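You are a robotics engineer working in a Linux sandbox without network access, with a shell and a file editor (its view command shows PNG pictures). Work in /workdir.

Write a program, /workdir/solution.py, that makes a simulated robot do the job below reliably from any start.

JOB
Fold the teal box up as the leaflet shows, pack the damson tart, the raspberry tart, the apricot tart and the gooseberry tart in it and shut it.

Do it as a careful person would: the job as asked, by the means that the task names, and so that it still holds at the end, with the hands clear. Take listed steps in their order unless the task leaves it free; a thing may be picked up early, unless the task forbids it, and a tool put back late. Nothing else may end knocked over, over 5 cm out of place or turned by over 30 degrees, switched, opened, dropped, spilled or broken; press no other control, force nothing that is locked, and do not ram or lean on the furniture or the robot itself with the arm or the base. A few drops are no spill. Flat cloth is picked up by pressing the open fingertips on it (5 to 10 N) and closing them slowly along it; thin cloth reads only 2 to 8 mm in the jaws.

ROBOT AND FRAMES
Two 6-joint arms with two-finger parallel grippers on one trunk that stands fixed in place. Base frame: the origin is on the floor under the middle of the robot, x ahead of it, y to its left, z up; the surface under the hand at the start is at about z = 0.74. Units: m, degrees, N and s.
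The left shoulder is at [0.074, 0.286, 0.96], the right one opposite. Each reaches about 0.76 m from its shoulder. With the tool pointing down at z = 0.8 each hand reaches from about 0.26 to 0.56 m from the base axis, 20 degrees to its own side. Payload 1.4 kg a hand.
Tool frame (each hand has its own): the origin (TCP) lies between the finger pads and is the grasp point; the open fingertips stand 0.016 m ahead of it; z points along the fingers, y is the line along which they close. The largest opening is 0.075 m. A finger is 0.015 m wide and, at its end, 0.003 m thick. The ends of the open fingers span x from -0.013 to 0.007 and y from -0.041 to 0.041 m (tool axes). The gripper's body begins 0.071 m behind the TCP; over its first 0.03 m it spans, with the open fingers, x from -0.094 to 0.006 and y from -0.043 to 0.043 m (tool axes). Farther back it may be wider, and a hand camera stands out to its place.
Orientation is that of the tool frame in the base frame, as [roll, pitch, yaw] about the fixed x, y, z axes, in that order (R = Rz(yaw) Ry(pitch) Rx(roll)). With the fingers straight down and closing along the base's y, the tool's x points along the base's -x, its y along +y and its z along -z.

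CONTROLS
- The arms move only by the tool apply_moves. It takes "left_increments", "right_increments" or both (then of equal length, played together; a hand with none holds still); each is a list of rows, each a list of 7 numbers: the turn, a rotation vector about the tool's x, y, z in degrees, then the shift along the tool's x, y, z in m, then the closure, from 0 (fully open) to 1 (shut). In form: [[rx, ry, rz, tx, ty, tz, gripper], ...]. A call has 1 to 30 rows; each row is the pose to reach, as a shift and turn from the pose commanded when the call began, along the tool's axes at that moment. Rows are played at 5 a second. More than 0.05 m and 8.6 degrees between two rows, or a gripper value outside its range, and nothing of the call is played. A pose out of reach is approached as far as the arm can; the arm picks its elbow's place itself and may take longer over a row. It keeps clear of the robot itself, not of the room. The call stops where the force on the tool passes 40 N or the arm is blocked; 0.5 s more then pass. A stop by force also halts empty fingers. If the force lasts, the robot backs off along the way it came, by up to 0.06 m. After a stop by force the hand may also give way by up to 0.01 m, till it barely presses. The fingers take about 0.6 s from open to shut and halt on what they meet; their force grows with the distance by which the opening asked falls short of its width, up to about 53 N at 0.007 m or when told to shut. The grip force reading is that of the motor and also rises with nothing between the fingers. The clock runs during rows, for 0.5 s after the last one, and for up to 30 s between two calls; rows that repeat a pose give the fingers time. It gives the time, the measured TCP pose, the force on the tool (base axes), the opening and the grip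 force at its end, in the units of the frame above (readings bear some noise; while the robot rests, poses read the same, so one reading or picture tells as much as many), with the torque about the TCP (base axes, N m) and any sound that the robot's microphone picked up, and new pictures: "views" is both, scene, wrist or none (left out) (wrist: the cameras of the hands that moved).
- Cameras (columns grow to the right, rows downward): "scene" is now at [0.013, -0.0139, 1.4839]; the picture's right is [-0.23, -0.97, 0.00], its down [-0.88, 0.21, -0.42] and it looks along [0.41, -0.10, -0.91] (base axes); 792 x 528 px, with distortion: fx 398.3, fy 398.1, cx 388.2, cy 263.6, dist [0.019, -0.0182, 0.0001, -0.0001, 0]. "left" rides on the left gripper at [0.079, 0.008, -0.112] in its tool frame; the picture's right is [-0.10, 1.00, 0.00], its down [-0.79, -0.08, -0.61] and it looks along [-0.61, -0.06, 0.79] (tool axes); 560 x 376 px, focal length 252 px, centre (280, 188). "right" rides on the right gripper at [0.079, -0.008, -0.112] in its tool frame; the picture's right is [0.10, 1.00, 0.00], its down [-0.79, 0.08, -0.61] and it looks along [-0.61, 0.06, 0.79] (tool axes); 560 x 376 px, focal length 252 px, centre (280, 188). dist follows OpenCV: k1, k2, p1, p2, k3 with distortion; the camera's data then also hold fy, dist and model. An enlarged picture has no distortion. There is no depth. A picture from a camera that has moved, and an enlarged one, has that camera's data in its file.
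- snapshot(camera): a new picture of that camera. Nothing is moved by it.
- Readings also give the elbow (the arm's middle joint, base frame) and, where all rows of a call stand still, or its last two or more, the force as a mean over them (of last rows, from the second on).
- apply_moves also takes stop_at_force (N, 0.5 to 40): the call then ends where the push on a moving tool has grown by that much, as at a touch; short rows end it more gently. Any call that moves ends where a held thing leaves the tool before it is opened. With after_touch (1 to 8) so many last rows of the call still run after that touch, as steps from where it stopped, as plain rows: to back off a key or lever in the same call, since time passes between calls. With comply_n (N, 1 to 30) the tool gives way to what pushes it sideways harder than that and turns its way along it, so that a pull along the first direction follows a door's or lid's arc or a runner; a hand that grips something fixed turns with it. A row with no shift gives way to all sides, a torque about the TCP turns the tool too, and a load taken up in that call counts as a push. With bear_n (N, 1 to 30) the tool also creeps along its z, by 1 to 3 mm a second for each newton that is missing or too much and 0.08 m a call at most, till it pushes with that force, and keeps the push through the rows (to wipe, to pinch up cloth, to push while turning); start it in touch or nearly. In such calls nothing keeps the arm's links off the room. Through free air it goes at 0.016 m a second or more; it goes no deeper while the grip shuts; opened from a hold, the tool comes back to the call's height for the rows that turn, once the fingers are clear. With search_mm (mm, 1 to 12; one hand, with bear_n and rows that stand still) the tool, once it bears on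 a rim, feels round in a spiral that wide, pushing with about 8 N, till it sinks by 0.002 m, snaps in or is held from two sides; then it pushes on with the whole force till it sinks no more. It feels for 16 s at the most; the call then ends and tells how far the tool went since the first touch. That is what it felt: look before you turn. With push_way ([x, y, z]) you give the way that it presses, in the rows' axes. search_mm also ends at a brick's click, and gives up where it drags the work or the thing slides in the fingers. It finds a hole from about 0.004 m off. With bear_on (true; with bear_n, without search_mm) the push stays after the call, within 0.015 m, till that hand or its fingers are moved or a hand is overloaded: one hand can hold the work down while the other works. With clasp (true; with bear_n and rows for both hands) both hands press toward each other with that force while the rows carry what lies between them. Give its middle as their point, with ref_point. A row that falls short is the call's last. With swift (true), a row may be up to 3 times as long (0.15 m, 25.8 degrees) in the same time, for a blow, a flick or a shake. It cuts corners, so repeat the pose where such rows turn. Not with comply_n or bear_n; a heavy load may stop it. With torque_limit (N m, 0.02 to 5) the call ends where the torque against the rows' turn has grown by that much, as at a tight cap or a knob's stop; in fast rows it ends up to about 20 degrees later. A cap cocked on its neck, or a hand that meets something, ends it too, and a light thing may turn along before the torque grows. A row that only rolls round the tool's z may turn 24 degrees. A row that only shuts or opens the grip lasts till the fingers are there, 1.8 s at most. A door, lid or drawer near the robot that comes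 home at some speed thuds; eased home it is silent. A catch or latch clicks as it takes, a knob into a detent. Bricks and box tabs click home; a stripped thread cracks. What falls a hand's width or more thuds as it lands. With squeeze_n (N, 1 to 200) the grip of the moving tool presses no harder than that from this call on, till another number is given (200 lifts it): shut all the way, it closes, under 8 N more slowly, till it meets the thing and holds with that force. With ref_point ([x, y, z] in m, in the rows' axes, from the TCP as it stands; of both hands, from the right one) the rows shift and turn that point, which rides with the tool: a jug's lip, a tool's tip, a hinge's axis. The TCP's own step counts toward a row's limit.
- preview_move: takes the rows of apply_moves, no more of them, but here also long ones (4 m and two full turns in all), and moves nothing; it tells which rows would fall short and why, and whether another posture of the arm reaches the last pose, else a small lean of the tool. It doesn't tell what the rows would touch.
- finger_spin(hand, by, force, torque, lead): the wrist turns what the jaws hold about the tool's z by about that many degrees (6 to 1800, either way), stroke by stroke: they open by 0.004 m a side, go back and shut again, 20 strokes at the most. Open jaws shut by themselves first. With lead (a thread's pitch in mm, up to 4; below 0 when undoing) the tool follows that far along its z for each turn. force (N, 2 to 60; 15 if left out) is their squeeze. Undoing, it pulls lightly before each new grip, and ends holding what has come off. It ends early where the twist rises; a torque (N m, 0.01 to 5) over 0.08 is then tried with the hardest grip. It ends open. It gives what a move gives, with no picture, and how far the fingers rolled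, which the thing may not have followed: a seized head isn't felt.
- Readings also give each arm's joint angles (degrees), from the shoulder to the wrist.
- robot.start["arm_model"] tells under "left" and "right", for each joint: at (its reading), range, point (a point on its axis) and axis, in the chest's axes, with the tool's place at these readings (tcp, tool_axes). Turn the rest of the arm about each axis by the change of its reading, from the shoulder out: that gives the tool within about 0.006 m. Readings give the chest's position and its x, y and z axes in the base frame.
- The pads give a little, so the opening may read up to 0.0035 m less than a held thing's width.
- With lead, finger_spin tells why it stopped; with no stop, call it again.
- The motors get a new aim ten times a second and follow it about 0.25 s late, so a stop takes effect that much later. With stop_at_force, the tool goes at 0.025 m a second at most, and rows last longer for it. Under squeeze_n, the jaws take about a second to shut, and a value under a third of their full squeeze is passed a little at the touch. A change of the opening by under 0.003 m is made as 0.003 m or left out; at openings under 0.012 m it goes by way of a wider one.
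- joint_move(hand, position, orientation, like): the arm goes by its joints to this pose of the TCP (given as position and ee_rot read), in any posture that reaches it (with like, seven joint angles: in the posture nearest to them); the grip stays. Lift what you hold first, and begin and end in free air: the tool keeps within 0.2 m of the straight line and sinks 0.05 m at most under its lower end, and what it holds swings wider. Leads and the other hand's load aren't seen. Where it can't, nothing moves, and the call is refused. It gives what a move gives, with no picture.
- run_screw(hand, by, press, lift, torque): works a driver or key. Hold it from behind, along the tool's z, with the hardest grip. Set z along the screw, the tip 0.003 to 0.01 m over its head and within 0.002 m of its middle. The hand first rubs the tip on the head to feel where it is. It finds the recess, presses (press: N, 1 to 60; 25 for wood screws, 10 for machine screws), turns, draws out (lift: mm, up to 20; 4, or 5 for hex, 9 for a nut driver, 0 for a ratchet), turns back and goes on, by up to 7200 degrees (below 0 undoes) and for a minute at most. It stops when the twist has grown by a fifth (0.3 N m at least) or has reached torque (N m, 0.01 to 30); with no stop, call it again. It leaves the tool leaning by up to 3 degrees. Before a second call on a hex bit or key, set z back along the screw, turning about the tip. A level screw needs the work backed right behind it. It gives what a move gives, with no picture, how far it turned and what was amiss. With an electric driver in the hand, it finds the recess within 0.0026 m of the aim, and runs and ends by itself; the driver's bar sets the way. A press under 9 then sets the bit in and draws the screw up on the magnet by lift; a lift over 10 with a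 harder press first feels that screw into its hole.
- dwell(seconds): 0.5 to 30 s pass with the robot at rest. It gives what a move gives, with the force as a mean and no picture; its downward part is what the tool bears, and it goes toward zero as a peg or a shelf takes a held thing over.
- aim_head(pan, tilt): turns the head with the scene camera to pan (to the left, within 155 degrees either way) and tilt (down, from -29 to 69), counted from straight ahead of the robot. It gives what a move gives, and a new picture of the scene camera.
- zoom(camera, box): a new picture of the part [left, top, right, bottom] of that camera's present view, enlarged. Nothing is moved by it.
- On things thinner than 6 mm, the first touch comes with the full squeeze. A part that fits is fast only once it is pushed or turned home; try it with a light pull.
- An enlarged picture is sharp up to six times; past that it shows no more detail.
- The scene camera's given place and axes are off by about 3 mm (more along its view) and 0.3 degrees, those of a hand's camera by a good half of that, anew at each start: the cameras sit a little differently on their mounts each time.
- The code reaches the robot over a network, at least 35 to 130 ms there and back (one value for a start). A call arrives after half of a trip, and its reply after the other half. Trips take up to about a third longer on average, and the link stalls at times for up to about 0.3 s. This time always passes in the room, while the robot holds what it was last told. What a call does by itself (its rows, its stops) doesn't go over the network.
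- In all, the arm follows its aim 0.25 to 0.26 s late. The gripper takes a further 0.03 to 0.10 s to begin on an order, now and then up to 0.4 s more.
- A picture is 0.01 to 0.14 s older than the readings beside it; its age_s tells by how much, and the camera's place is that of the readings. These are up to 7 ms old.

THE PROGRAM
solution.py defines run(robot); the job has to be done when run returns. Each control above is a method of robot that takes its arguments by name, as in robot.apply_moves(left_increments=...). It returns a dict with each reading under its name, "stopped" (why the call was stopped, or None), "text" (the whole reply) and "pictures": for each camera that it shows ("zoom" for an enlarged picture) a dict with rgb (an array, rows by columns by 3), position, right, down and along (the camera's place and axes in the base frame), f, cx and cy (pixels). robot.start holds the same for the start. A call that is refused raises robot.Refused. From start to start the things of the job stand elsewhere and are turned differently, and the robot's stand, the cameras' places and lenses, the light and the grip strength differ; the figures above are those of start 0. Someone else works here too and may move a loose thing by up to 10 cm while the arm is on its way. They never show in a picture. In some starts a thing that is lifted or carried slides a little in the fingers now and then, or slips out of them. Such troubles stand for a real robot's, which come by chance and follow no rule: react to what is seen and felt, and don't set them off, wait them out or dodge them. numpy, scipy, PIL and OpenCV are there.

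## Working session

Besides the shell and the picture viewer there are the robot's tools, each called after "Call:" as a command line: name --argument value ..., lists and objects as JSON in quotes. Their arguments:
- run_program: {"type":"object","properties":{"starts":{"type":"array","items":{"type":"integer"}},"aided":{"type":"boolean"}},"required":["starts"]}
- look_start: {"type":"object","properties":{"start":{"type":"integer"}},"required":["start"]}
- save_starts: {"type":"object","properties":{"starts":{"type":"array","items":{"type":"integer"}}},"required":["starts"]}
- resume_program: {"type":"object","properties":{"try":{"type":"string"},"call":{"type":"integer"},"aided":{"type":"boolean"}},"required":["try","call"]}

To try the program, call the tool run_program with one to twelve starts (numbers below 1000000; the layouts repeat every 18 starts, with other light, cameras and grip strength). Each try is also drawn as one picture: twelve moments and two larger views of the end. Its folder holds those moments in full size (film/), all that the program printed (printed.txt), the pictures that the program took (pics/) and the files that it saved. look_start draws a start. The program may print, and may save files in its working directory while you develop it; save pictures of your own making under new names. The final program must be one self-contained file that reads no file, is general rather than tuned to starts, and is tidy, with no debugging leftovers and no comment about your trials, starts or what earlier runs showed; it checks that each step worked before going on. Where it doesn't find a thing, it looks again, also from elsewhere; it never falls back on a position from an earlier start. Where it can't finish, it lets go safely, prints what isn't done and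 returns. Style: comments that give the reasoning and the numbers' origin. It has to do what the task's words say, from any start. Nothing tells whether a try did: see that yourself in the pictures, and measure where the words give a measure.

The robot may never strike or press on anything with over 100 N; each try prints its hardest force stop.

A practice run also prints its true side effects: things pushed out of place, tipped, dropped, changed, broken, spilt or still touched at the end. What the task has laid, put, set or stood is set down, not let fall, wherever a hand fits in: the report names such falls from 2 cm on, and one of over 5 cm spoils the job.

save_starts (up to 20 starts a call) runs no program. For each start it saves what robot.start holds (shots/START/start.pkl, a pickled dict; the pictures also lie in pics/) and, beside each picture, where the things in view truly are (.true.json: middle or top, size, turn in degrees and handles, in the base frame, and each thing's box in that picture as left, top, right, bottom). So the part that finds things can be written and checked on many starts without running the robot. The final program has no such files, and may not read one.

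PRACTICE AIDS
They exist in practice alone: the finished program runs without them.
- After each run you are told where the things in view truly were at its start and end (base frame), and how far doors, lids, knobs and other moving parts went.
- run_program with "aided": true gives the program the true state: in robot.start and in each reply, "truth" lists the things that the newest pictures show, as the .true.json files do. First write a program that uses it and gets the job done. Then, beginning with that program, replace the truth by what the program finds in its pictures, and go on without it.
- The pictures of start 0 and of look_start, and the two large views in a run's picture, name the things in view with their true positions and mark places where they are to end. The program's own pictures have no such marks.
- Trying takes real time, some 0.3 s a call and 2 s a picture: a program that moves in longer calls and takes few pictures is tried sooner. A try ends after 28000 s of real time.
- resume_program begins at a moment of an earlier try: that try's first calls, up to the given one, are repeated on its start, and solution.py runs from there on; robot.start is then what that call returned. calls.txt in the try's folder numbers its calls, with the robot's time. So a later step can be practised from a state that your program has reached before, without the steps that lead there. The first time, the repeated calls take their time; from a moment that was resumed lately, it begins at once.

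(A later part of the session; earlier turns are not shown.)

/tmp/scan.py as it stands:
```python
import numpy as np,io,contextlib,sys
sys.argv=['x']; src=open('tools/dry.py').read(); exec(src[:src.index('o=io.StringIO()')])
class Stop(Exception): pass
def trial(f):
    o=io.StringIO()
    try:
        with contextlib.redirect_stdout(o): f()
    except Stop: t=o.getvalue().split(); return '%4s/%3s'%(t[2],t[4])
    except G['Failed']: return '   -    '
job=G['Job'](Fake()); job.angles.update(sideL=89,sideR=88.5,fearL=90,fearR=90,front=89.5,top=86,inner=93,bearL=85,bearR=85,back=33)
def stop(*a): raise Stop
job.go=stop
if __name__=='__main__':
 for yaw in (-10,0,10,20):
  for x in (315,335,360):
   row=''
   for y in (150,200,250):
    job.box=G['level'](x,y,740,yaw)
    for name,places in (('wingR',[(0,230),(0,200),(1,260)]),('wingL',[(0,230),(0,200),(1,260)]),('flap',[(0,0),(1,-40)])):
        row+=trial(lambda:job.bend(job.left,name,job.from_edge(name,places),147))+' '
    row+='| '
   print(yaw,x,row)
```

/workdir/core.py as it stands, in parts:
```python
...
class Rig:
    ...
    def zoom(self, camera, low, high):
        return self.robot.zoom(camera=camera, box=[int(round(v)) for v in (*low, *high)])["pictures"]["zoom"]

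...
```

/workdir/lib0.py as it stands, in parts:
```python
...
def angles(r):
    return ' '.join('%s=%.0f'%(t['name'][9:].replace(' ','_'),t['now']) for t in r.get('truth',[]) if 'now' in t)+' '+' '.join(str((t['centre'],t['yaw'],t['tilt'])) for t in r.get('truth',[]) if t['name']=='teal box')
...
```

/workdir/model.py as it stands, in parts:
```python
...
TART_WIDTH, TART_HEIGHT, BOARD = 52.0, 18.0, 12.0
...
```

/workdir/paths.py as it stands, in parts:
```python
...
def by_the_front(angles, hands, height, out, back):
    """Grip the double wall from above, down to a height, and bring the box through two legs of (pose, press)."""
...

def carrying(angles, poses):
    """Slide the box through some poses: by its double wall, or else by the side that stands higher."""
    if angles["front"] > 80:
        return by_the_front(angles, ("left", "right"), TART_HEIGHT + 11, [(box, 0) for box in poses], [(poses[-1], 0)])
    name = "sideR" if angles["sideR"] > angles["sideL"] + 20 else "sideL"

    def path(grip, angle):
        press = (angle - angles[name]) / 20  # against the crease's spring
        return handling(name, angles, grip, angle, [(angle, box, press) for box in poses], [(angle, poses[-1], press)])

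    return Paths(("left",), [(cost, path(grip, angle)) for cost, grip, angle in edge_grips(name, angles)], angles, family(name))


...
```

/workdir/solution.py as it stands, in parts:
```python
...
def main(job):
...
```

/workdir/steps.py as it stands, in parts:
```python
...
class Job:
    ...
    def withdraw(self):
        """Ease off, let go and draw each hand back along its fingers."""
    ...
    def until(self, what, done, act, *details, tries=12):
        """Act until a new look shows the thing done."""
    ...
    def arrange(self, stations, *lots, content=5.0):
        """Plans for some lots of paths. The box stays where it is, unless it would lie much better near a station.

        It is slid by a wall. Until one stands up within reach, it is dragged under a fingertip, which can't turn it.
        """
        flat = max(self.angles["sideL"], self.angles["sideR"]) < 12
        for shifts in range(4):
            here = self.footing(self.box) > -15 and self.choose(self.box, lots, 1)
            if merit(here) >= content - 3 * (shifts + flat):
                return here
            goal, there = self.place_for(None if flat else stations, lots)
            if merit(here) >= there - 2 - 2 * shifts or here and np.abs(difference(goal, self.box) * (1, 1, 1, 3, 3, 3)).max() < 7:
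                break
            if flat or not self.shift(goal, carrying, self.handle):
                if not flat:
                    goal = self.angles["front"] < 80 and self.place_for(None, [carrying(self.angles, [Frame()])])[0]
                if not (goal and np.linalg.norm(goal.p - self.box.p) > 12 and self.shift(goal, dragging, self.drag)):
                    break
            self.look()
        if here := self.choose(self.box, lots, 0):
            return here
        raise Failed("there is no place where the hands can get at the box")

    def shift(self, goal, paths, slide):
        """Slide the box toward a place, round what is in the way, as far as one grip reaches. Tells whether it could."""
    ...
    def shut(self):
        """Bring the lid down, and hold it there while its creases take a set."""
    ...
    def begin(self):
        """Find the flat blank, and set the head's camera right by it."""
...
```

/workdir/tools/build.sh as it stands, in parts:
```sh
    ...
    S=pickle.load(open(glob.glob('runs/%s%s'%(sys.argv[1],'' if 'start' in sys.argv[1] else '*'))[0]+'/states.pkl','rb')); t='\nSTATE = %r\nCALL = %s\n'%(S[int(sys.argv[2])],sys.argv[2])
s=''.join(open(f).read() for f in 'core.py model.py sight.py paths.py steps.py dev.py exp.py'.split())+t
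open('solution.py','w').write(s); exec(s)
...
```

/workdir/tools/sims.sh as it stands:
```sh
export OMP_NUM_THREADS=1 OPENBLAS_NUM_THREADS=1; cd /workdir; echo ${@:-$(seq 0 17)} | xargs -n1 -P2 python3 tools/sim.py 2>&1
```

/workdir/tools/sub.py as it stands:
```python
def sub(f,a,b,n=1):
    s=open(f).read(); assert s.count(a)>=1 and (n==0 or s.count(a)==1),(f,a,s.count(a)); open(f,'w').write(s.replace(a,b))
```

```bash
cd /workdir && cat > main.py <<'E'


def run(robot):
    job = Job(robot)
    steps = job.steps()
    try:
        job.begin()
        while steps:
            job.until(*steps[0])
            steps.pop(0)
    except Exception as trouble:  # whatever it is, the hands have to let go
        print("Gave up (%r). Not done: %s." % (trouble, ", ".join(dict.fromkeys(step[0] for step in steps))))
        with contextlib.suppress(*job.troubles):
            job.withdraw()
    else:
        print("The box is folded, packed and shut.")
E
python3 - <<'E'
s=open('core.py').read()
if not s.startswith('"""'):
    open('core.py','w').write('''"""Fold the teal box as its leaflet shows, pack the four tarts in it and shut it.

The box is modelled as panels on creases, and that model is fitted to the head's pictures after every
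act: it tells where the box lies and whether the act worked. Each arm first learns its own errors from
its camera's views of the flat blank. The hands' paths are laid out in the box's frame, several for each
act; the one with the most room is taken, and the box is slid to a better place where none has enough.
"""

'''+s)
E
SEED=5 SHOVE=60 timeout 570 sh tools/sims.sh | sed 's/|sideL.*|goose/../' | cut -c1-150
```

```text
1  15s .. r3 |lid r7,l8
2  14s .. r2 |lid r8,l8
0  45s .. r2 |lid r8,l8
shutting the lid: there is no place where the hands can get at the box
shutting the lid: there is no place where the hands can get at the box
shutting the lid: there is no place where the hands can get at the box
shutting the lid: there is no place where the hands can get at the box
shutting the lid: there is no place where the hands can get at the box
shutting the lid: there is no place where the hands can get at the box
shutting the lid: there is no place where the hands can get at the box
shutting the lid: there is no place where the hands can get at the box
shutting the lid: there is no place where the hands can get at the box
shutting the lid: there is no place where the hands can get at the box
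shutting the lid: there is no place where the hands can get at the box
shutting the lid: there is no place where the hands can get at the box
3  27s .. l3 |lid NO NO NO NO NO NO NO NO NO NO NO NO FAILED shutting the lid
5  15s .. r2 |lid r7,l7
4  28s SHOVE(280 257) .. r2 |lid r8,l8
6  18s .. r2 |lid r8,l8
7  20s .. r3 |lid r7,l8
8  18s .. r0 |lid r7,l8
9  17s .. r2 |lid r8,l8
11  17s .. r7 |lid r8,l7
10  22s .. r2 |lid r8,l8
12  13s .. r3 |lid r8,l7
13  19s .. r2 |lid r7,l8
14  14s .. r1 |lid r7,l8
16  16s .. r2 |lid r7,l8
15  28s .. r3 |lid r8,l8
17  13s .. r3 SHOVE(396 82) |lid r8,l8
```

```bash
cd /workdir && tail -5 tools/sim.py; cat tools/env.py | tail -32 | cut -c1-220; SEED=5 SHOVE=60 sh tools/sims.sh 3 | tail -1 | cut -c150-
```

```text
            job.until(*st)
    except Failed as e: log.append('FAILED %s'%e)
    print(n,'' if job.known else '(env?)','%.0fs'%(time.time()-t),' '.join(log),flush=True); return job
if __name__=='__main__' and 'LIB' not in globals():
    for n in sys.argv[1:]: sim(int(n),int(os.environ.get('SEED',0)),float(os.environ.get('SHOVE',0)))
JOB=1
exec(open('/workdir/tools/scan.py').read())
import json,glob
def rich(v):
    if isinstance(v, tuple) and v[0] == 'F': return Frame(v[1], turn(v[2]))
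    if isinstance(v, tuple) and v[0] == 'A': return np.array(v[1])
    if isinstance(v, dict): return {k: rich(x) for k, x in v.items()}
    return [rich(x) for x in v] if isinstance(v, list) else v
R.Refused=Failed
def env(n):
    job=Job(R()); T={t['name']:t for t in json.load(open('/workdir/shots/%d/pics/000_scene.true.json'%n))['things']}
    job.box=L(*LAYOUTS[n]); job.tarts={k:vec(*T[k+' tart']['centre'])*1000-9*EZ for k in FILLINGS}
    c=np.mean(list(job.tarts.values()),0); job.boards=[L(*c[:2],T['damson tart']['yaw'])([(-82,-92,0),(82,-92,0),(82,92,0),(-82,92,0)])]
    job.edge={10:132,12:224}.get(n,job.box(card_points({}))[:,0].min()-30); job.known=False
    for f in glob.glob('/workdir/runs/*/states.pkl'):
        if int(f.split('start')[1].split('/')[0])%18==n:
            S=rich(list(pickle.load(open(f,'rb')).values())[0])['job']; job.edge,job.signs=S['table'][0][0] if 'table' in S else S['edge'],S['signs']; job.known=True; break
    job.table=[vec(job.edge,-470,740),vec(760,740,740)]; job.take_stock(); return job
def why(lot,box,job=None,n=6):
    rg=job.rig if job else rig; things=job.things if job else NONE; out=[]
    for cost,tools,legs in lot.paths:
      for arm in (rg.left,rg.right):
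        if arm.name not in lot.hands: continue
        W=[w.on(box) for w in sum(legs,[])]; m=[float(arm.margin(w)) for w in W]; i=int(np.argmin(m))
        if m[i]<-80: out.append((-90,cost,arm.name,'reach',i)); continue
        c=[rg.clearance(arm,w.tool,w.opening,things) for w in W]; f=[cdist(arm.bulk_at(w.tool)[1],w.box(lot.card)).min()-FOREARM_RADIUS for w in W]
        out.append((round(min(m[i],min(c),min(f)),1),round(cost,1),arm.name,'joint',round(m[i],1),i,arm.joints(W[i]).round(),'clear',round(min(c),1),int(np.argmin(c)),'fore',round(min(f),1)))
    for o in sorted(out,key=lambda o:-o[0])[:n]: print(*o)
 r6,l8 |wingL >(360 239 -1) l8 |wingR l8 |back l4 |wingR >(516 162 46) >(547 143 57) l-2 SHOVE(608 129) |wingL l6 |flap l7 |damso l1 |raspb l1 |apric l3 |goose l3 |lid NO NO NO NO NO NO NO NO NO NO NO NO FAILED shutting the lid
```

```bash
cd /workdir && python3 - <<'E'
exec(open('tools/sub.py').read())
sub('paths.py','''def carrying(angles, poses):
    """Slide the box through some poses: by its double wall, or else by the side that stands higher."""
    if angles["front"] > 80:
        return by_the_front(angles, ("left", "right"), TART_HEIGHT + 11, [(box, 0) for box in poses], [(poses[-1], 0)])
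''','''def hauling(angles, poses):
    """Slide the box through some poses by its double wall."""
    return by_the_front(angles, ("left", "right"), TART_HEIGHT + 11, [(box, 0) for box in poses], [(poses[-1], 0)])


def carrying(angles, poses):
    """Slide the box through some poses by the side that stands higher."""
''')
sub('steps.py','''            if flat or not self.shift(goal, carrying, self.handle):
''','''            if flat or not any(self.shift(goal, paths, self.handle) for paths in grips):
''')
sub('steps.py','''        flat = max(self.angles["sideL"], self.angles["sideR"]) < 12
''','''        flat = max(self.angles["sideL"], self.angles["sideR"]) < 12
        grips = [hauling, carrying] if self.angles["front"] > 80 else [carrying]
''')
E
SEED=5 SHOVE=60 sh tools/sims.sh 3 | tail -1 | cut -c230-; cat > tools/final.sh <<'E'
cd /workdir && cat core.py model.py sight.py paths.py steps.py main.py > solution.py && python3 -c "import solution" && wc -l solution.py && md5sum solution.py
E
sh tools/final.sh
```

```text
 57) l-2 SHOVE(608 129) |wingL l6 |flap l7 |damso l1 |raspb l1 |apric l3 |goose l3 |lid NO >(426 139 10) r8,l7
2019 solution.py
e649f5ccad59ba84cfd164a7c01f08b4  solution.py
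```

Call:
run_program --starts '[90,91,92,93,94,95,96,97,98,99,100,104]'

```text
start 90: the program ran to its end; ended at 1552 s after 613 calls; force stops 1, the hardest at 40 N; side effects: none; picture: runs/088_start90/film.png
truly, at the start (base frame, m): teal box middle [0.368, 0.126, 0.741], turned 37.0 degrees; damson tart middle [0.396, -0.217, 0.761], turned -147.0 degrees; teal box inside top [0.367, 0.127, 0.743], turned 37.0 degrees; raspberry tart middle [0.326, -0.263, 0.761], turned -124.0 degrees; apricot tart middle [0.445, -0.292, 0.761], turned -101.0 degrees; gooseberry tart middle [0.375, -0.338, 0.761], turned -78.0 degrees; teal box left side middle [0.284, 0.063, 0.741], turned to 0.0 degrees (shut 90.0, open 0.0); cooling board middle [0.385, -0.278, 0.746], turned -147.0 degrees; teal box left back ear middle [0.218, 0.151, 0.741], turned to 0.0 degrees (shut 90.0, open 0.0); teal box left front ear middle [0.351, -0.027, 0.741], turned to -0.0 degrees (shut 90.0, open 0.0); teal box back wall middle [0.302, 0.215, 0.741], turned to -0.0 degrees (shut 90.0, open 0.0); teal box front wall middle [0.435, 0.037, 0.741], turned to -0.0 degrees (shut 90.0, open 0.0); teal box wall top middle [0.451, 0.015, 0.741], turned to -0.0 degrees (shut 90.0, open 0.0); teal box inner wall middle [0.467, -0.006, 0.741], turned to 0.0 degrees (shut 90.0, open 0.0); teal box left lid wing middle [0.16, 0.244, 0.741], turned to 0.0 degrees (shut 90.0, open 0.0); teal box right side middle [0.453, 0.189, 0.741], turned to 0.0 degrees (shut 90.0, open 0.0)
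truly, at the end (base frame, m): teal box middle [0.422, 0.141, 0.741], turned 14.0 degrees; damson tart middle [0.446, 0.183, 0.752], turned -146.0 degrees; raspberry tart middle [0.461, 0.117, 0.752], turned -169.0 degrees; apricot tart middle [0.379, 0.166, 0.752], turned -71.0 degrees; gooseberry tart middle [0.394, 0.098, 0.752], turned -93.0 degrees
truly, parts that move: teal box left side turns from 90 (shut) to 0 (open) degrees: 0 at the start, 0 to 132.6 on the way, 89.3 at the end; teal box left back ear turns from 90 (shut) to 0 (open) degrees: 0 at the start, -0.2 to 149.7 on the way, 89.4 at the end; teal box left front ear turns from 90 (shut) to 0 (open) degrees: -0 at the start, -0.5 to 149.5 on the way, 89.6 at the end; teal box back wall turns from 90 (shut) to 0 (open) degrees: -0 at the start, -0.5 to 90.5 on the way, 87.4 at the end; teal box front wall turns from 90 (shut) to 0 (open) degrees: -0 at the start, -0 to 91 on the way, 89.4 at the end; teal box wall top turns from 90 (shut) to 0 (open) degrees: -0 at the start, -0 to 96.9 on the way, 84.3 at the end; teal box inner wall turns from 90 (shut) to 0 (open) degrees: 0 at the start, 0 to 105.6 on the way, 94.8 at the end; teal box left lid wing turns from 90 (shut) to 0 (open) degrees: 0 at the start, 0 to 148.4 on the way, 87.7 at the end
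The box is folded, packed and shut.

start 91: the program ran to its end; ended at 1445 s after 571 calls; force stops 0; side effects: apricot tart was let fall 4 cm into its place; picture: runs/088_start91/film.png
truly, at the start (base frame, m): teal box middle [0.476, 0.154, 0.741], turned -13.0 degrees; damson tart middle [0.311, -0.085, 0.761], turned -101.0 degrees; teal box inside top [0.476, 0.156, 0.743], turned -13.0 degrees; raspberry tart middle [0.295, -0.167, 0.761], turned -78.0 degrees; apricot tart middle [0.4, -0.103, 0.761], turned -55.0 degrees; gooseberry tart middle [0.383, -0.185, 0.761], turned -32.0 degrees; cooling board middle [0.347, -0.135, 0.746], turned -101.0 degrees; teal box inner wall middle [0.44, -0.007, 0.741], turned to 0.0 degrees (shut 90.0, open 0.0); teal box wall top middle [0.445, 0.019, 0.741], turned to -0.0 degrees (shut 90.0, open 0.0); teal box left side middle [0.373, 0.177, 0.741], turned to 0.0 degrees (shut 90.0, open 0.0); teal box left front ear middle [0.348, 0.067, 0.741], turned to -0.0 degrees (shut 90.0, open 0.0); teal box front wall middle [0.451, 0.046, 0.741], turned to -0.0 degrees (shut 90.0, open 0.0); teal box left back ear middle [0.397, 0.285, 0.741], turned to 0.0 degrees (shut 90.0, open 0.0); teal box right front ear middle [0.554, 0.021, 0.741], turned to -0.0 degrees (shut 90.0, open 0.0); teal box back wall middle [0.5, 0.262, 0.741], turned to -0.0 degrees (shut 90.0, open 0.0); teal box left lid wing middle [0.43, 0.389, 0.741], turned to 0.0 degrees (shut 90.0, open 0.0)
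truly, at the end (base frame, m): teal box middle [0.424, 0.138, 0.741], turned 14.0 degrees; damson tart middle [0.452, 0.18, 0.752], turned -147.0 degrees; teal box inside top [0.424, 0.14, 0.743], turned 14.0 degrees; raspberry tart middle [0.467, 0.112, 0.752], turned -139.0 degrees; apricot tart middle [0.382, 0.163, 0.752], turned -30.0 degrees; gooseberry tart middle [0.399, 0.096, 0.752], turned -50.0 degrees
truly, parts that move: teal box inner wall turns from 90 (shut) to 0 (open) degrees: 0 at the start, 0 to 104.8 on the way, 94.3 at the end; teal box wall top turns from 90 (shut) to 0 (open) degrees: -0 at the start, -0 to 97.2 on the way, 84.8 at the end; teal box left side turns from 90 (shut) to 0 (open) degrees: 0 at the start, 0 to 132.5 on the way, 89.6 at the end; teal box left front ear turns from 90 (shut) to 0 (open) degrees: -0 at the start, -0.2 to 149.6 on the way, 89.6 at the end; teal box front wall turns from 90 (shut) to 0 (open) degrees: -0 at the start, -0 to 91.2 on the way, 89.4 at the end; teal box left back ear turns from 90 (shut) to 0 (open) degrees: 0 at the start, -0.2 to 150.1 on the way, 89.4 at the end; teal box right front ear turns from 90 (shut) to 0 (open) degrees: -0 at the start, -1.5 to 148.1 on the way, 89.6 at the end; teal box back wall turns from 90 (shut) to 0 (open) degrees: -0 at the start, -1.1 to 90.5 on the way, 87.5 at the end
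packing the apricot tart: the right hand lost its hold
The box is folded, packed and shut.

start 92: the program ran to its end; ended at 1445 s after 566 calls; force stops 0; side effects: none; picture: runs/088_start92/film.png
truly, at the start (base frame, m): teal box middle [0.435, 0.058, 0.741], turned 6.0 degrees; damson tart middle [0.435, -0.321, 0.761], turned -39.0 degrees; teal box inside top [0.435, 0.06, 0.743], turned 6.0 degrees; raspberry tart middle [0.501, -0.374, 0.761], turned -16.0 degrees; apricot tart middle [0.492, -0.251, 0.761], turned 7.0 degrees; gooseberry tart middle [0.557, -0.304, 0.761], turned 30.0 degrees; teal box left side middle [0.33, 0.048, 0.741], turned to 0.0 degrees (shut 90.0, open 0.0); teal box left front ear middle [0.341, -0.064, 0.741], turned to -0.0 degrees (shut 90.0, open 0.0); teal box left back ear middle [0.319, 0.158, 0.741], turned to 0.0 degrees (shut 90.0, open 0.0); teal box front wall middle [0.446, -0.052, 0.741], turned to -0.0 degrees (shut 90.0, open 0.0); teal box wall top middle [0.448, -0.079, 0.741], turned to -0.0 degrees (shut 90.0, open 0.0); teal box inner wall middle [0.451, -0.106, 0.741], turned to 0.0 degrees (shut 90.0, open 0.0); teal box back wall middle [0.424, 0.169, 0.741], turned to -0.0 degrees (shut 90.0, open 0.0); teal box right side middle [0.54, 0.069, 0.741], turned to 0.0 degrees (shut 90.0, open 0.0); teal box left lid wing middle [0.319, 0.268, 0.741], turned to 0.0 degrees (shut 90.0, open 0.0); teal box right front ear middle [0.551, -0.043, 0.741], turned to -0.0 degrees (shut 90.0, open 0.0)
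truly, at the end (base frame, m): teal box middle [0.426, 0.143, 0.741], turned 14.0 degrees; damson tart middle [0.45, 0.186, 0.752], turned -38.0 degrees; teal box inside top [0.425, 0.145, 0.743], turned 14.0 degrees; raspberry tart middle [0.467, 0.119, 0.752], turned -30.0 degrees; apricot tart middle [0.381, 0.168, 0.752], turned 37.0 degrees; gooseberry tart middle [0.4, 0.101, 0.752], turned 15.0 degrees
truly, parts that move: teal box left side turns from 90 (shut) to 0 (open) degrees: 0 at the start, 0 to 132.7 on the way, 89.7 at the end; teal box left front ear turns from 90 (shut) to 0 (open) degrees: -0 at the start, -0.5 to 146.7 on the way, 89.6 at the end; teal box left back ear turns from 90 (shut) to 0 (open) degrees: 0 at the start, -0.3 to 149.9 on the way, 89.4 at the end; teal box front wall turns from 90 (shut) to 0 (open) degrees: -0 at the start, -0 to 90.9 on the way, 89.4 at the end; teal box wall top turns from 90 (shut) to 0 (open) degrees: -0 at the start, -0 to 97.6 on the way, 86.2 at the end; teal box inner wall turns from 90 (shut) to 0 (open) degrees: 0 at the start, 0 to 106.4 on the way, 92.9 at the end; teal box back wall turns from 90 (shut) to 0 (open) degrees: -0 at the start, -0.8 to 90.5 on the way, 87.5 at the end; teal box right side turns from 90 (shut) to 0 (open) degrees: 0 at the start, 0 to 133.3 on the way, 89.6 at the end
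The box is folded, packed and shut.

start 93: the program ran to its end; ended at 1541 s after 612 calls; force stops 0; side effects: none; picture: runs/088_start93/film.png
truly, at the start (base frame, m): teal box middle [0.518, 0.296, 0.741], turned -12.0 degrees; damson tart middle [0.489, -0.148, 0.761], turned 27.0 degrees; teal box inside top [0.518, 0.298, 0.743], turned -12.0 degrees; raspberry tart middle [0.564, -0.11, 0.761], turned 50.0 degrees; apricot tart middle [0.449, -0.068, 0.761], turned 73.0 degrees; gooseberry tart middle [0.524, -0.03, 0.761], turned 96.0 degrees; teal box left front ear middle [0.391, 0.209, 0.741], turned to -0.0 degrees (shut 90.0, open 0.0); teal box left side middle [0.415, 0.318, 0.741], turned to 0.0 degrees (shut 90.0, open 0.0); teal box front wall middle [0.495, 0.188, 0.741], turned to -0.0 degrees (shut 90.0, open 0.0); teal box wall top middle [0.489, 0.161, 0.741], turned to -0.0 degrees (shut 90.0, open 0.0); teal box inner wall middle [0.483, 0.135, 0.741], turned to 0.0 degrees (shut 90.0, open 0.0); teal box left back ear middle [0.438, 0.426, 0.741], turned to 0.0 degrees (shut 90.0, open 0.0); teal box right front ear middle [0.598, 0.164, 0.741], turned to -0.0 degrees (shut 90.0, open 0.0); teal box back wall middle [0.541, 0.404, 0.741], turned to -0.0 degrees (shut 90.0, open 0.0); teal box right side middle [0.621, 0.274, 0.741], turned to 0.0 degrees (shut 90.0, open 0.0); teal box left lid wing middle [0.471, 0.531, 0.741], turned to 0.0 degrees (shut 90.0, open 0.0)
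truly, at the end (base frame, m): teal box middle [0.434, 0.109, 0.741], turned 14.0 degrees; damson tart middle [0.461, 0.152, 0.752], turned 41.0 degrees; teal box inside top [0.434, 0.111, 0.743], turned 14.0 degrees; raspberry tart middle [0.39, 0.135, 0.752], turned 64.0 degrees; apricot tart middle [0.475, 0.085, 0.752], turned 57.0 degrees; gooseberry tart middle [0.411, 0.065, 0.752], turned -161.0 degrees
truly, parts that move: teal box left front ear turns from 90 (shut) to 0 (open) degrees: -0 at the start, -0.5 to 147.9 on the way, 89.6 at the end; teal box left side turns from 90 (shut) to 0 (open) degrees: 0 at the start, 0 to 131.6 on the way, 89.6 at the end; teal box front wall turns from 90 (shut) to 0 (open) degrees: -0 at the start, -0 to 90.9 on the way, 89.4 at the end; teal box wall top turns from 90 (shut) to 0 (open) degrees: -0 at the start, -0 to 97.6 on the way, 83.2 at the end; teal box inner wall turns from 90 (shut) to 0 (open) degrees: 0 at the start, 0 to 107.4 on the way, 95.9 at the end; teal box left back ear turns from 90 (shut) to 0 (open) degrees: 0 at the start, -0.7 to 149.2 on the way, 89.4 at the end; teal box right front ear turns from 90 (shut) to 0 (open) degrees: -0 at the start, -0 to 147.1 on the way, 89.6 at the end; teal box back wall turns from 90 (shut) to 0 (open) degrees: -0 at the start, -1.5 to 90.5 on the way, 87.4 at the end
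folding the wings and the flap: the left hand lost its hold
The box is folded, packed and shut.

start 94: the program ran to its end; ended at 1519 s after 594 calls; force stops 0; side effects: none; picture: runs/088_start94/film.png
truly, at the start (base frame, m): teal box middle [0.325, 0.297, 0.741], turned 14.0 degrees; damson tart middle [0.512, -0.078, 0.761], turned -174.0 degrees; teal box inside top [0.324, 0.298, 0.743], turned 14.0 degrees; raspberry tart middle [0.429, -0.087, 0.761], turned -151.0 degrees; apricot tart middle [0.522, -0.167, 0.761], turned -128.0 degrees; gooseberry tart middle [0.438, -0.176, 0.761], turned -105.0 degrees; teal box inner wall middle [0.365, 0.136, 0.741], turned to 0.0 degrees (shut 90.0, open 0.0); teal box wall top middle [0.358, 0.163, 0.741], turned to -0.0 degrees (shut 90.0, open 0.0); teal box left front ear middle [0.25, 0.162, 0.741], turned to -0.0 degrees (shut 90.0, open 0.0); teal box front wall middle [0.352, 0.189, 0.741], turned to -0.0 degrees (shut 90.0, open 0.0); teal box left side middle [0.222, 0.271, 0.741], turned to 0.0 degrees (shut 90.0, open 0.0); teal box right front ear middle [0.454, 0.213, 0.741], turned to -0.0 degrees (shut 90.0, open 0.0); teal box right side middle [0.427, 0.322, 0.741], turned to 0.0 degrees (shut 90.0, open 0.0); teal box left back ear middle [0.195, 0.378, 0.741], turned to 0.0 degrees (shut 90.0, open 0.0); teal box back wall middle [0.298, 0.404, 0.741], turned to -0.0 degrees (shut 90.0, open 0.0); cooling board middle [0.475, -0.127, 0.746], turned -174.0 degrees
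truly, at the end (base frame, m): teal box middle [0.422, 0.143, 0.741], turned 14.0 degrees; damson tart middle [0.45, 0.188, 0.752], turned -174.0 degrees; teal box inside top [0.421, 0.145, 0.743], turned 14.0 degrees; raspberry tart middle [0.465, 0.118, 0.752], turned -165.0 degrees; apricot tart middle [0.378, 0.171, 0.752], turned -98.0 degrees; gooseberry tart middle [0.399, 0.098, 0.752], turned 0.0 degrees; wooden peg middle [0.3, -0.92, 0.748], turned -75.0 degrees
truly, parts that move: teal box inner wall turns from 90 (shut) to 0 (open) degrees: 0 at the start, 0 to 106.6 on the way, 93.8 at the end; teal box wall top turns from 90 (shut) to 0 (open) degrees: -0 at the start, -0 to 97.7 on the way, 85.3 at the end; teal box left front ear turns from 90 (shut) to 0 (open) degrees: -0 at the start, -1.2 to 148.2 on the way, 89.6 at the end; teal box front wall turns from 90 (shut) to 0 (open) degrees: -0 at the start, -0 to 90.9 on the way, 89.4 at the end; teal box left side turns from 90 (shut) to 0 (open) degrees: 0 at the start, 0 to 130.9 on the way, 89.5 at the end; teal box right front ear turns from 90 (shut) to 0 (open) degrees: -0 at the start, -0 to 147.1 on the way, 89.6 at the end; teal box right side turns from 90 (shut) to 0 (open) degrees: 0 at the start, 0 to 133.5 on the way, 89.4 at the end; teal box left back ear turns from 90 (shut) to 0 (open) degrees: 0 at the start, -0.1 to 149 on the way, 89.4 at the end
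The box is folded, packed and shut.

start 95: the program ran to its end; ended at 1482 s after 585 calls; force stops 0; side effects: none; picture: runs/088_start95/film.png
truly, at the start (base frame, m): teal box middle [0.426, 0.081, 0.741], turned -25.0 degrees; damson tart middle [0.359, -0.348, 0.761], turned 38.0 degrees; teal box inside top [0.427, 0.083, 0.743], turned -25.0 degrees; raspberry tart middle [0.425, -0.296, 0.761], turned 61.0 degrees; apricot tart middle [0.304, -0.276, 0.761], turned 84.0 degrees; gooseberry tart middle [0.37, -0.225, 0.761], turned 107.0 degrees; cooling board middle [0.364, -0.286, 0.746], turned 38.0 degrees; teal box left front ear middle [0.283, 0.024, 0.741], turned to -0.0 degrees (shut 90.0, open 0.0); teal box left side middle [0.331, 0.126, 0.741], turned to 0.0 degrees (shut 90.0, open 0.0); teal box front wall middle [0.38, -0.019, 0.741], turned to -0.0 degrees (shut 90.0, open 0.0); teal box wall top middle [0.368, -0.044, 0.741], turned to -0.0 degrees (shut 90.0, open 0.0); teal box inner wall middle [0.357, -0.069, 0.741], turned to 0.0 degrees (shut 90.0, open 0.0); teal box right front ear middle [0.475, -0.065, 0.741], turned to -0.0 degrees (shut 90.0, open 0.0); teal box left back ear middle [0.377, 0.226, 0.741], turned to 0.0 degrees (shut 90.0, open 0.0); teal box right side middle [0.522, 0.037, 0.741], turned to 0.0 degrees (shut 90.0, open 0.0); teal box back wall middle [0.473, 0.182, 0.741], turned to -0.0 degrees (shut 90.0, open 0.0)
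truly, at the end (base frame, m): teal box middle [0.421, 0.144, 0.741], turned 15.0 degrees; damson tart middle [0.445, 0.185, 0.752], turned 38.0 degrees; raspberry tart middle [0.464, 0.119, 0.752], turned 46.0 degrees; apricot tart middle [0.379, 0.168, 0.752], turned 84.0 degrees; gooseberry tart middle [0.396, 0.101, 0.752], turned 92.0 degrees
truly, parts that move: teal box left front ear turns from 90 (shut) to 0 (open) degrees: -0 at the start, -0.5 to 148.5 on the way, 89.6 at the end; teal box left side turns from 90 (shut) to 0 (open) degrees: 0 at the start, 0 to 132.6 on the way, 89.6 at the end; teal box front wall turns from 90 (shut) to 0 (open) degrees: -0 at the start, -0 to 90.8 on the way, 89.4 at the end; teal box wall top turns from 90 (shut) to 0 (open) degrees: -0 at the start, -0 to 96.9 on the way, 86.4 at the end; teal box inner wall turns from 90 (shut) to 0 (open) degrees: 0 at the start, 0 to 104.3 on the way, 92.7 at the end; teal box right front ear turns from 90 (shut) to 0 (open) degrees: -0 at the start, -0 to 148.1 on the way, 89.6 at the end; teal box left back ear turns from 90 (shut) to 0 (open) degrees: 0 at the start, -0.4 to 150.2 on the way, 89.4 at the end; teal box right side turns from 90 (shut) to 0 (open) degrees: 0 at the start, 0 to 133.6 on the way, 89.6 at the end
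The box is folded, packed and shut.

start 96: the program ran to its end; ended at 1530 s after 613 calls; force stops 0; side effects: none; picture: runs/088_start96/film.png
truly, at the start (base frame, m): teal box middle [0.347, 0.221, 0.741], turned -36.0 degrees; damson tart middle [0.572, -0.27, 0.761], turned 91.0 degrees; teal box inside top [0.348, 0.222, 0.743], turned -36.0 degrees; raspberry tart middle [0.57, -0.186, 0.761], turned 114.0 degrees; apricot tart middle [0.482, -0.272, 0.761], turned 137.0 degrees; gooseberry tart middle [0.48, -0.188, 0.761], turned 160.0 degrees; teal box inner wall middle [0.249, 0.088, 0.741], turned to 0.0 degrees (shut 90.0, open 0.0); teal box wall top middle [0.265, 0.109, 0.741], turned to -0.0 degrees (shut 90.0, open 0.0); teal box front wall middle [0.282, 0.132, 0.741], turned to -0.0 degrees (shut 90.0, open 0.0); teal box right front ear middle [0.366, 0.068, 0.741], turned to -0.0 degrees (shut 90.0, open 0.0); teal box left front ear middle [0.195, 0.193, 0.741], turned to -0.0 degrees (shut 90.0, open 0.0); teal box right side middle [0.432, 0.158, 0.741], turned to 0.0 degrees (shut 90.0, open 0.0); teal box left side middle [0.262, 0.283, 0.741], turned to 0.0 degrees (shut 90.0, open 0.0); teal box back wall middle [0.413, 0.31, 0.741], turned to -0.0 degrees (shut 90.0, open 0.0); teal box right back ear middle [0.497, 0.247, 0.741], turned to 0.0 degrees (shut 90.0, open 0.0); teal box left back ear middle [0.327, 0.372, 0.741], turned to 0.0 degrees (shut 90.0, open 0.0)
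truly, at the end (base frame, m): teal box middle [0.413, 0.139, 0.741], turned 14.0 degrees; damson tart middle [0.439, 0.186, 0.752], turned 107.0 degrees; teal box inside top [0.412, 0.14, 0.743], turned 14.0 degrees; apricot tart middle [0.459, 0.116, 0.752], turned 122.0 degrees; gooseberry tart middle [0.384, 0.096, 0.752], turned -155.0 degrees
truly, parts that move: teal box inner wall turns from 90 (shut) to 0 (open) degrees: 0 at the start, 0 to 110.9 on the way, 96.6 at the end; teal box wall top turns from 90 (shut) to 0 (open) degrees: -0 at the start, -0 to 97.3 on the way, 82.4 at the end; teal box front wall turns from 90 (shut) to 0 (open) degrees: -0 at the start, -0.1 to 91.1 on the way, 89.5 at the end; teal box right front ear turns from 90 (shut) to 0 (open) degrees: -0 at the start, -0.5 to 142.2 on the way, 89.6 at the end; teal box left front ear turns from 90 (shut) to 0 (open) degrees: -0 at the start, -0.5 to 150.5 on the way, 89.6 at the end; teal box right side turns from 90 (shut) to 0 (open) degrees: 0 at the start, 0 to 132.7 on the way, 89.6 at the end; teal box left side turns from 90 (shut) to 0 (open) degrees: 0 at the start, 0 to 133.5 on the way, 90 at the end; teal box back wall turns from 90 (shut) to 0 (open) degrees: -0 at the start, -1 to 90.5 on the way, 87.5 at the end
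folding the wings and the flap: the left hand lost its hold
packing the apricot tart: the apricot tart has been moved
packing the apricot tart: the right hand lost its hold
The box is folded, packed and shut.

start 97: the program ran to its end; ended at 1575 s after 620 calls; force stops 1, the hardest at 40 N; side effects: none; picture: runs/088_start97/film.png
truly, at the start (base frame, m): teal box middle [0.488, 0.114, 0.741], turned -16.0 degrees; damson tart middle [0.429, -0.376, 0.761], turned 12.0 degrees; teal box inside top [0.489, 0.116, 0.743], turned -16.0 degrees; raspberry tart middle [0.511, -0.358, 0.761], turned 35.0 degrees; apricot tart middle [0.41, -0.288, 0.761], turned 58.0 degrees; gooseberry tart middle [0.492, -0.27, 0.761], turned 81.0 degrees; teal box left front ear middle [0.356, 0.035, 0.741], turned to -0.0 degrees (shut 90.0, open 0.0); teal box left side middle [0.387, 0.143, 0.741], turned to 0.0 degrees (shut 90.0, open 0.0); cooling board middle [0.46, -0.323, 0.746], turned 12.0 degrees; teal box wall top middle [0.45, -0.019, 0.741], turned to -0.0 degrees (shut 90.0, open 0.0); teal box front wall middle [0.458, 0.008, 0.741], turned to -0.0 degrees (shut 90.0, open 0.0); teal box inner wall middle [0.443, -0.045, 0.741], turned to 0.0 degrees (shut 90.0, open 0.0); teal box left back ear middle [0.417, 0.249, 0.741], turned to 0.0 degrees (shut 90.0, open 0.0); teal box right front ear middle [0.559, -0.023, 0.741], turned to -0.0 degrees (shut 90.0, open 0.0); teal box back wall middle [0.518, 0.221, 0.741], turned to -0.0 degrees (shut 90.0, open 0.0); teal box right side middle [0.59, 0.085, 0.741], turned to 0.0 degrees (shut 90.0, open 0.0)
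truly, at the end (base frame, m): teal box middle [0.421, 0.138, 0.741], turned 14.0 degrees; damson tart middle [0.447, 0.18, 0.752], turned 13.0 degrees; teal box inside top [0.421, 0.139, 0.743], turned 14.0 degrees; raspberry tart middle [0.465, 0.113, 0.752], turned 21.0 degrees; apricot tart middle [0.379, 0.162, 0.752], turned 88.0 degrees; gooseberry tart middle [0.395, 0.095, 0.752], turned -174.0 degrees
truly, parts that move: teal box left front ear turns from 90 (shut) to 0 (open) degrees: -0 at the start, -0.5 to 148.4 on the way, 89.6 at the end; teal box left side turns from 90 (shut) to 0 (open) degrees: 0 at the start, 0 to 132.5 on the way, 89.6 at the end; teal box wall top turns from 90 (shut) to 0 (open) degrees: -0 at the start, -0 to 97.5 on the way, 85.2 at the end; teal box front wall turns from 90 (shut) to 0 (open) degrees: -0 at the start, -0 to 91.1 on the way, 89.4 at the end; teal box inner wall turns from 90 (shut) to 0 (open) degrees: 0 at the start, 0 to 105.5 on the way, 94 at the end; teal box left back ear turns from 90 (shut) to 0 (open) degrees: 0 at the start, 0 to 149.4 on the way, 89.4 at the end; teal box right front ear turns from 90 (shut) to 0 (open) degrees: -0 at the start, -0.1 to 148.7 on the way, 89.6 at the end; teal box back wall turns from 90 (shut) to 0 (open) degrees: -0 at the start, -1.2 to 90.5 on the way, 87.5 at the end
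The box is folded, packed and shut.

start 98: the program ran to its end; ended at 1515 s after 582 calls; force stops 1, the hardest at 40 N; side effects: none; picture: runs/088_start98/film.png
truly, at the start (base frame, m): teal box middle [0.388, 0.035, 0.741], turned -2.0 degrees; damson tart middle [0.526, -0.325, 0.761], turned -32.0 degrees; teal box inside top [0.388, 0.037, 0.743], turned -2.0 degrees; raspberry tart middle [0.598, -0.369, 0.761], turned -9.0 degrees; apricot tart middle [0.574, -0.248, 0.761], turned 14.0 degrees; gooseberry tart middle [0.645, -0.293, 0.761], turned 37.0 degrees; teal box left side middle [0.282, 0.039, 0.741], turned to 0.0 degrees (shut 90.0, open 0.0); teal box left front ear middle [0.278, -0.074, 0.741], turned to -0.0 degrees (shut 90.0, open 0.0); teal box front wall middle [0.384, -0.076, 0.741], turned to -0.0 degrees (shut 90.0, open 0.0); teal box left back ear middle [0.286, 0.149, 0.741], turned to 0.0 degrees (shut 90.0, open 0.0); teal box wall top middle [0.383, -0.103, 0.741], turned to -0.0 degrees (shut 90.0, open 0.0); teal box inner wall middle [0.382, -0.13, 0.741], turned to 0.0 degrees (shut 90.0, open 0.0); teal box back wall middle [0.391, 0.146, 0.741], turned to -0.0 degrees (shut 90.0, open 0.0); teal box right side middle [0.493, 0.031, 0.741], turned to 0.0 degrees (shut 90.0, open 0.0); teal box right front ear middle [0.489, -0.081, 0.741], turned to -0.0 degrees (shut 90.0, open 0.0); teal box left lid wing middle [0.3, 0.258, 0.741], turned to 0.0 degrees (shut 90.0, open 0.0)
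truly, at the end (base frame, m): teal box middle [0.416, 0.131, 0.741], turned 14.0 degrees; damson tart middle [0.444, 0.176, 0.752], turned -18.0 degrees; raspberry tart middle [0.373, 0.158, 0.752], turned 6.0 degrees
truly, parts that move: teal box left side turns from 90 (shut) to 0 (open) degrees: 0 at the start, 0 to 132.8 on the way, 89.3 at the end; teal box left front ear turns from 90 (shut) to 0 (open) degrees: -0 at the start, -0.2 to 148 on the way, 89.6 at the end; teal box front wall turns from 90 (shut) to 0 (open) degrees: -0 at the start, -0 to 90.9 on the way, 89.4 at the end; teal box left back ear turns from 90 (shut) to 0 (open) degrees: 0 at the start, -0.3 to 149.3 on the way, 89.4 at the end; teal box wall top turns from 90 (shut) to 0 (open) degrees: -0 at the start, -0 to 97.8 on the way, 85.1 at the end; teal box inner wall turns from 90 (shut) to 0 (open) degrees: 0 at the start, 0 to 104.9 on the way, 94.1 at the end; teal box back wall turns from 90 (shut) to 0 (open) degrees: -0 at the start, -0.7 to 90.5 on the way, 87.4 at the end; teal box right side turns from 90 (shut) to 0 (open) degrees: 0 at the start, 0 to 133.5 on the way, 89.3 at the end
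The box is folded, packed and shut.

start 99: the program ran to its end; ended at 1468 s after 584 calls; force stops 0; side effects: none; picture: runs/088_start99/film.png
truly, at the start (base frame, m): teal box middle [0.341, 0.189, 0.741], turned 35.0 degrees; damson tart middle [0.388, -0.19, 0.761], turned -64.0 degrees; teal box inside top [0.34, 0.191, 0.743], turned 35.0 degrees; raspberry tart middle [0.424, -0.266, 0.761], turned -41.0 degrees; apricot tart middle [0.469, -0.151, 0.761], turned -18.0 degrees; gooseberry tart middle [0.505, -0.227, 0.761], turned 5.0 degrees; teal box left front ear middle [0.318, 0.037, 0.741], turned to -0.0 degrees (shut 90.0, open 0.0); teal box left side middle [0.254, 0.129, 0.741], turned to 0.0 degrees (shut 90.0, open 0.0); teal box front wall middle [0.404, 0.098, 0.741], turned to -0.0 degrees (shut 90.0, open 0.0); teal box wall top middle [0.42, 0.076, 0.741], turned to -0.0 degrees (shut 90.0, open 0.0); teal box inner wall middle [0.435, 0.053, 0.741], turned to 0.0 degrees (shut 90.0, open 0.0); teal box left back ear middle [0.192, 0.22, 0.741], turned to 0.0 degrees (shut 90.0, open 0.0); teal box right front ear middle [0.492, 0.157, 0.741], turned to -0.0 degrees (shut 90.0, open 0.0); teal box back wall middle [0.278, 0.28, 0.741], turned to -0.0 degrees (shut 90.0, open 0.0); teal box right side middle [0.428, 0.249, 0.741], turned to -0.0 degrees (shut 90.0, open 0.0); teal box right back ear middle [0.365, 0.34, 0.741], turned to 0.0 degrees (shut 90.0, open 0.0)
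truly, at the end (base frame, m): teal box middle [0.428, 0.142, 0.741], turned 15.0 degrees; damson tart middle [0.452, 0.186, 0.752], turned -64.0 degrees; teal box inside top [0.428, 0.143, 0.743], turned 15.0 degrees; raspberry tart middle [0.471, 0.118, 0.752], turned -56.0 degrees; apricot tart middle [0.384, 0.167, 0.752], turned 11.0 degrees; gooseberry tart middle [0.406, 0.098, 0.752], turned 109.0 degrees
truly, parts that move: teal box left front ear turns from 90 (shut) to 0 (open) degrees: -0 at the start, -0.4 to 148.1 on the way, 89.6 at the end; teal box left side turns from 90 (shut) to 0 (open) degrees: 0 at the start, 0 to 133.5 on the way, 90 at the end; teal box front wall turns from 90 (shut) to 0 (open) degrees: -0 at the start, -0 to 91 on the way, 89.4 at the end; teal box wall top turns from 90 (shut) to 0 (open) degrees: -0 at the start, -0 to 97.2 on the way, 83.8 at the end; teal box inner wall turns from 90 (shut) to 0 (open) degrees: 0 at the start, 0 to 105.7 on the way, 95.3 at the end; teal box left back ear turns from 90 (shut) to 0 (open) degrees: 0 at the start, -0.3 to 149.9 on the way, 89.4 at the end; teal box right front ear turns from 90 (shut) to 0 (open) degrees: -0 at the start, -0 to 146.4 on the way, 89.6 at the end; teal box back wall turns from 90 (shut) to 0 (open) degrees: -0 at the start, -0.4 to 90.5 on the way, 87.5 at the end
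The box is folded, packed and shut.

start 100: the program ran to its end; ended at 1756 s after 688 calls; force stops 0; side effects: none; picture: runs/088_start100/film.png
truly, at the start (base frame, m): teal box middle [0.314, 0.326, 0.741], turned 19.0 degrees; damson tart middle [0.358, -0.183, 0.761], turned -18.0 degrees; teal box inside top [0.314, 0.327, 0.743], turned 19.0 degrees; raspberry tart middle [0.438, -0.21, 0.761], turned 5.0 degrees; apricot tart middle [0.387, -0.098, 0.761], turned 28.0 degrees; gooseberry tart middle [0.467, -0.124, 0.761], turned 51.0 degrees; teal box wall top middle [0.359, 0.195, 0.741], turned to -0.0 degrees (shut 90.0, open 0.0); teal box inner wall middle [0.367, 0.169, 0.741], turned to 0.0 degrees (shut 90.0, open 0.0); teal box front wall middle [0.35, 0.221, 0.741], turned to -0.0 degrees (shut 90.0, open 0.0); teal box right front ear middle [0.45, 0.253, 0.741], turned to -0.0 degrees (shut 90.0, open 0.0); teal box left front ear middle [0.251, 0.185, 0.741], turned to -0.0 degrees (shut 90.0, open 0.0); teal box right side middle [0.414, 0.36, 0.741], turned to 0.0 degrees (shut 90.0, open 0.0); teal box left side middle [0.214, 0.291, 0.741], turned to 0.0 degrees (shut 90.0, open 0.0); teal box back wall middle [0.278, 0.43, 0.741], turned to -0.0 degrees (shut 90.0, open 0.0); teal box right back ear middle [0.378, 0.464, 0.741], turned to 0.0 degrees (shut 90.0, open 0.0); teal box left back ear middle [0.179, 0.396, 0.741], turned to 0.0 degrees (shut 90.0, open 0.0)
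truly, at the end (base frame, m): teal box middle [0.426, 0.129, 0.741], turned 14.0 degrees; teal box inside top [0.425, 0.131, 0.743], turned 14.0 degrees; raspberry tart middle [0.381, 0.154, 0.752], turned 19.0 degrees; apricot tart middle [0.466, 0.105, 0.752], turned 12.0 degrees; gooseberry tart middle [0.399, 0.087, 0.752], turned 90.0 degrees; wooden peg middle [0.25, -0.92, 0.748], turned -75.0 degrees; peg tin middle [0.39, -0.88, 0.765], turned -90.0 degrees
truly, parts that move: teal box wall top turns from 90 (shut) to 0 (open) degrees: -0 at the start, -0 to 96.5 on the way, 82.9 at the end; teal box inner wall turns from 90 (shut) to 0 (open) degrees: 0 at the start, 0 to 107.2 on the way, 96.2 at the end; teal box front wall turns from 90 (shut) to 0 (open) degrees: -0 at the start, -0.1 to 91.1 on the way, 89.4 at the end; teal box right front ear turns from 90 (shut) to 0 (open) degrees: -0 at the start, -0 to 146.8 on the way, 89.6 at the end; teal box left front ear turns from 90 (shut) to 0 (open) degrees: -0 at the start, -0.6 to 147.8 on the way, 89.6 at the end; teal box right side turns from 90 (shut) to 0 (open) degrees: 0 at the start, 0 to 133.4 on the way, 89.6 at the end; teal box left side turns from 90 (shut) to 0 (open) degrees: 0 at the start, 0 to 131.8 on the way, 89.1 at the end; teal box back wall turns from 90 (shut) to 0 (open) degrees: -0 at the start, -0.5 to 90.5 on the way, 87.3 at the end
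raising the sides: the left hand lost its hold
raising the sides: the left hand lost its hold
The box is folded, packed and shut.

start 104: the program ran to its end; ended at 1420 s after 566 calls; force stops 0; side effects: none; picture: runs/088_start104/film.png
truly, at the start (base frame, m): teal box middle [0.468, 0.136, 0.741], turned -23.0 degrees; damson tart middle [0.483, -0.315, 0.761], turned 43.0 degrees; teal box inside top [0.469, 0.138, 0.743], turned -23.0 degrees; raspberry tart middle [0.544, -0.257, 0.761], turned 66.0 degrees; apricot tart middle [0.422, -0.249, 0.761], turned 89.0 degrees; gooseberry tart middle [0.483, -0.192, 0.761], turned 112.0 degrees; teal box left front ear middle [0.327, 0.074, 0.742], turned to -0.0 degrees (shut 90.0, open 0.0); teal box left side middle [0.371, 0.178, 0.741], turned to 0.0 degrees (shut 90.0, open 0.0); teal box front wall middle [0.424, 0.034, 0.741], turned to -0.0 degrees (shut 90.0, open 0.0); teal box wall top middle [0.414, 0.009, 0.741], turned to -0.0 degrees (shut 90.0, open 0.0); teal box inner wall middle [0.403, -0.016, 0.741], turned to -0.0 degrees (shut 90.0, open 0.0); teal box left back ear middle [0.414, 0.279, 0.741], turned to 0.0 degrees (shut 90.0, open 0.0); teal box right front ear middle [0.521, -0.009, 0.741], turned to -0.0 degrees (shut 90.0, open 0.0); teal box back wall middle [0.511, 0.238, 0.742], turned to 0.0 degrees (shut 90.0, open 0.0); teal box right side middle [0.565, 0.095, 0.741], turned to -0.0 degrees (shut 90.0, open 0.0); teal box right back ear middle [0.608, 0.196, 0.741], turned to 0.0 degrees (shut 90.0, open 0.0)
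truly, at the end (base frame, m): teal box middle [0.423, 0.124, 0.741], turned 15.0 degrees; damson tart middle [0.448, 0.165, 0.752], turned 57.0 degrees; teal box inside top [0.422, 0.126, 0.743], turned 15.0 degrees; raspberry tart middle [0.38, 0.147, 0.752], turned 82.0 degrees; apricot tart middle [0.465, 0.097, 0.752], turned 75.0 degrees; gooseberry tart middle [0.4, 0.081, 0.752], turned 157.0 degrees
truly, parts that move: teal box left front ear turns from 90 (shut) to 0 (open) degrees: -0 at the start, -0.5 to 147.1 on the way, 89.6 at the end; teal box left side turns from 90 (shut) to 0 (open) degrees: 0 at the start, 0 to 132.4 on the way, 89.9 at the end; teal box front wall turns from 90 (shut) to 0 (open) degrees: -0 at the start, -0 to 91 on the way, 89.4 at the end; teal box wall top turns from 90 (shut) to 0 (open) degrees: -0 at the start, -0 to 96.9 on the way, 85.2 at the end; teal box inner wall turns from 90 (shut) to 0 (open) degrees: -0 at the start, -0 to 106 on the way, 93.9 at the end; teal box left back ear turns from 90 (shut) to 0 (open) degrees: 0 at the start, -0.6 to 149.3 on the way, 89.4 at the end; teal box right front ear turns from 90 (shut) to 0 (open) degrees: -0 at the start, -0.1 to 149 on the way, 89.6 at the end; teal box back wall turns from 90 (shut) to 0 (open) degrees: 0 at the start, -1 to 90.5 on the way, 87.4 at the end
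The box is folded, packed and shut.
```

```bash
cd /workdir && mkdir -p keep/final1 && cp core.py model.py sight.py paths.py steps.py main.py solution.py keep/final1/
cat > tools/ends.py <<'E'
import sys,glob,cv2,numpy as np
ims=[]
for d in sorted(glob.glob('/workdir/runs/%s_*'%sys.argv[1]),key=lambda d:int(d.split('start')[1])):
    f=sorted(glob.glob(d+'/pics/*zoom.png'),key=lambda f:int(f.split('/')[-1].split('_')[0]))[-1]
    im=cv2.resize(cv2.imread(f),(396,264),interpolation=cv2.INTER_AREA); im=(255*(im/255.)**0.75).astype(np.uint8); cv2.putText(im,d.split('start')[1],(3,18),0,.7,(0,0,255),2); ims.append(im)
while len(ims)%4: ims.append(0*ims[0])
cv2.imwrite('/tmp/a.png',np.vstack([np.hstack(ims[i:i+4]) for i in range(0,len(ims),4)]))
E
python3 tools/ends.py 088; df -h /workdir | tail -1
```

```text
/dev/vda        252G  2.9G   79G   4% /
```

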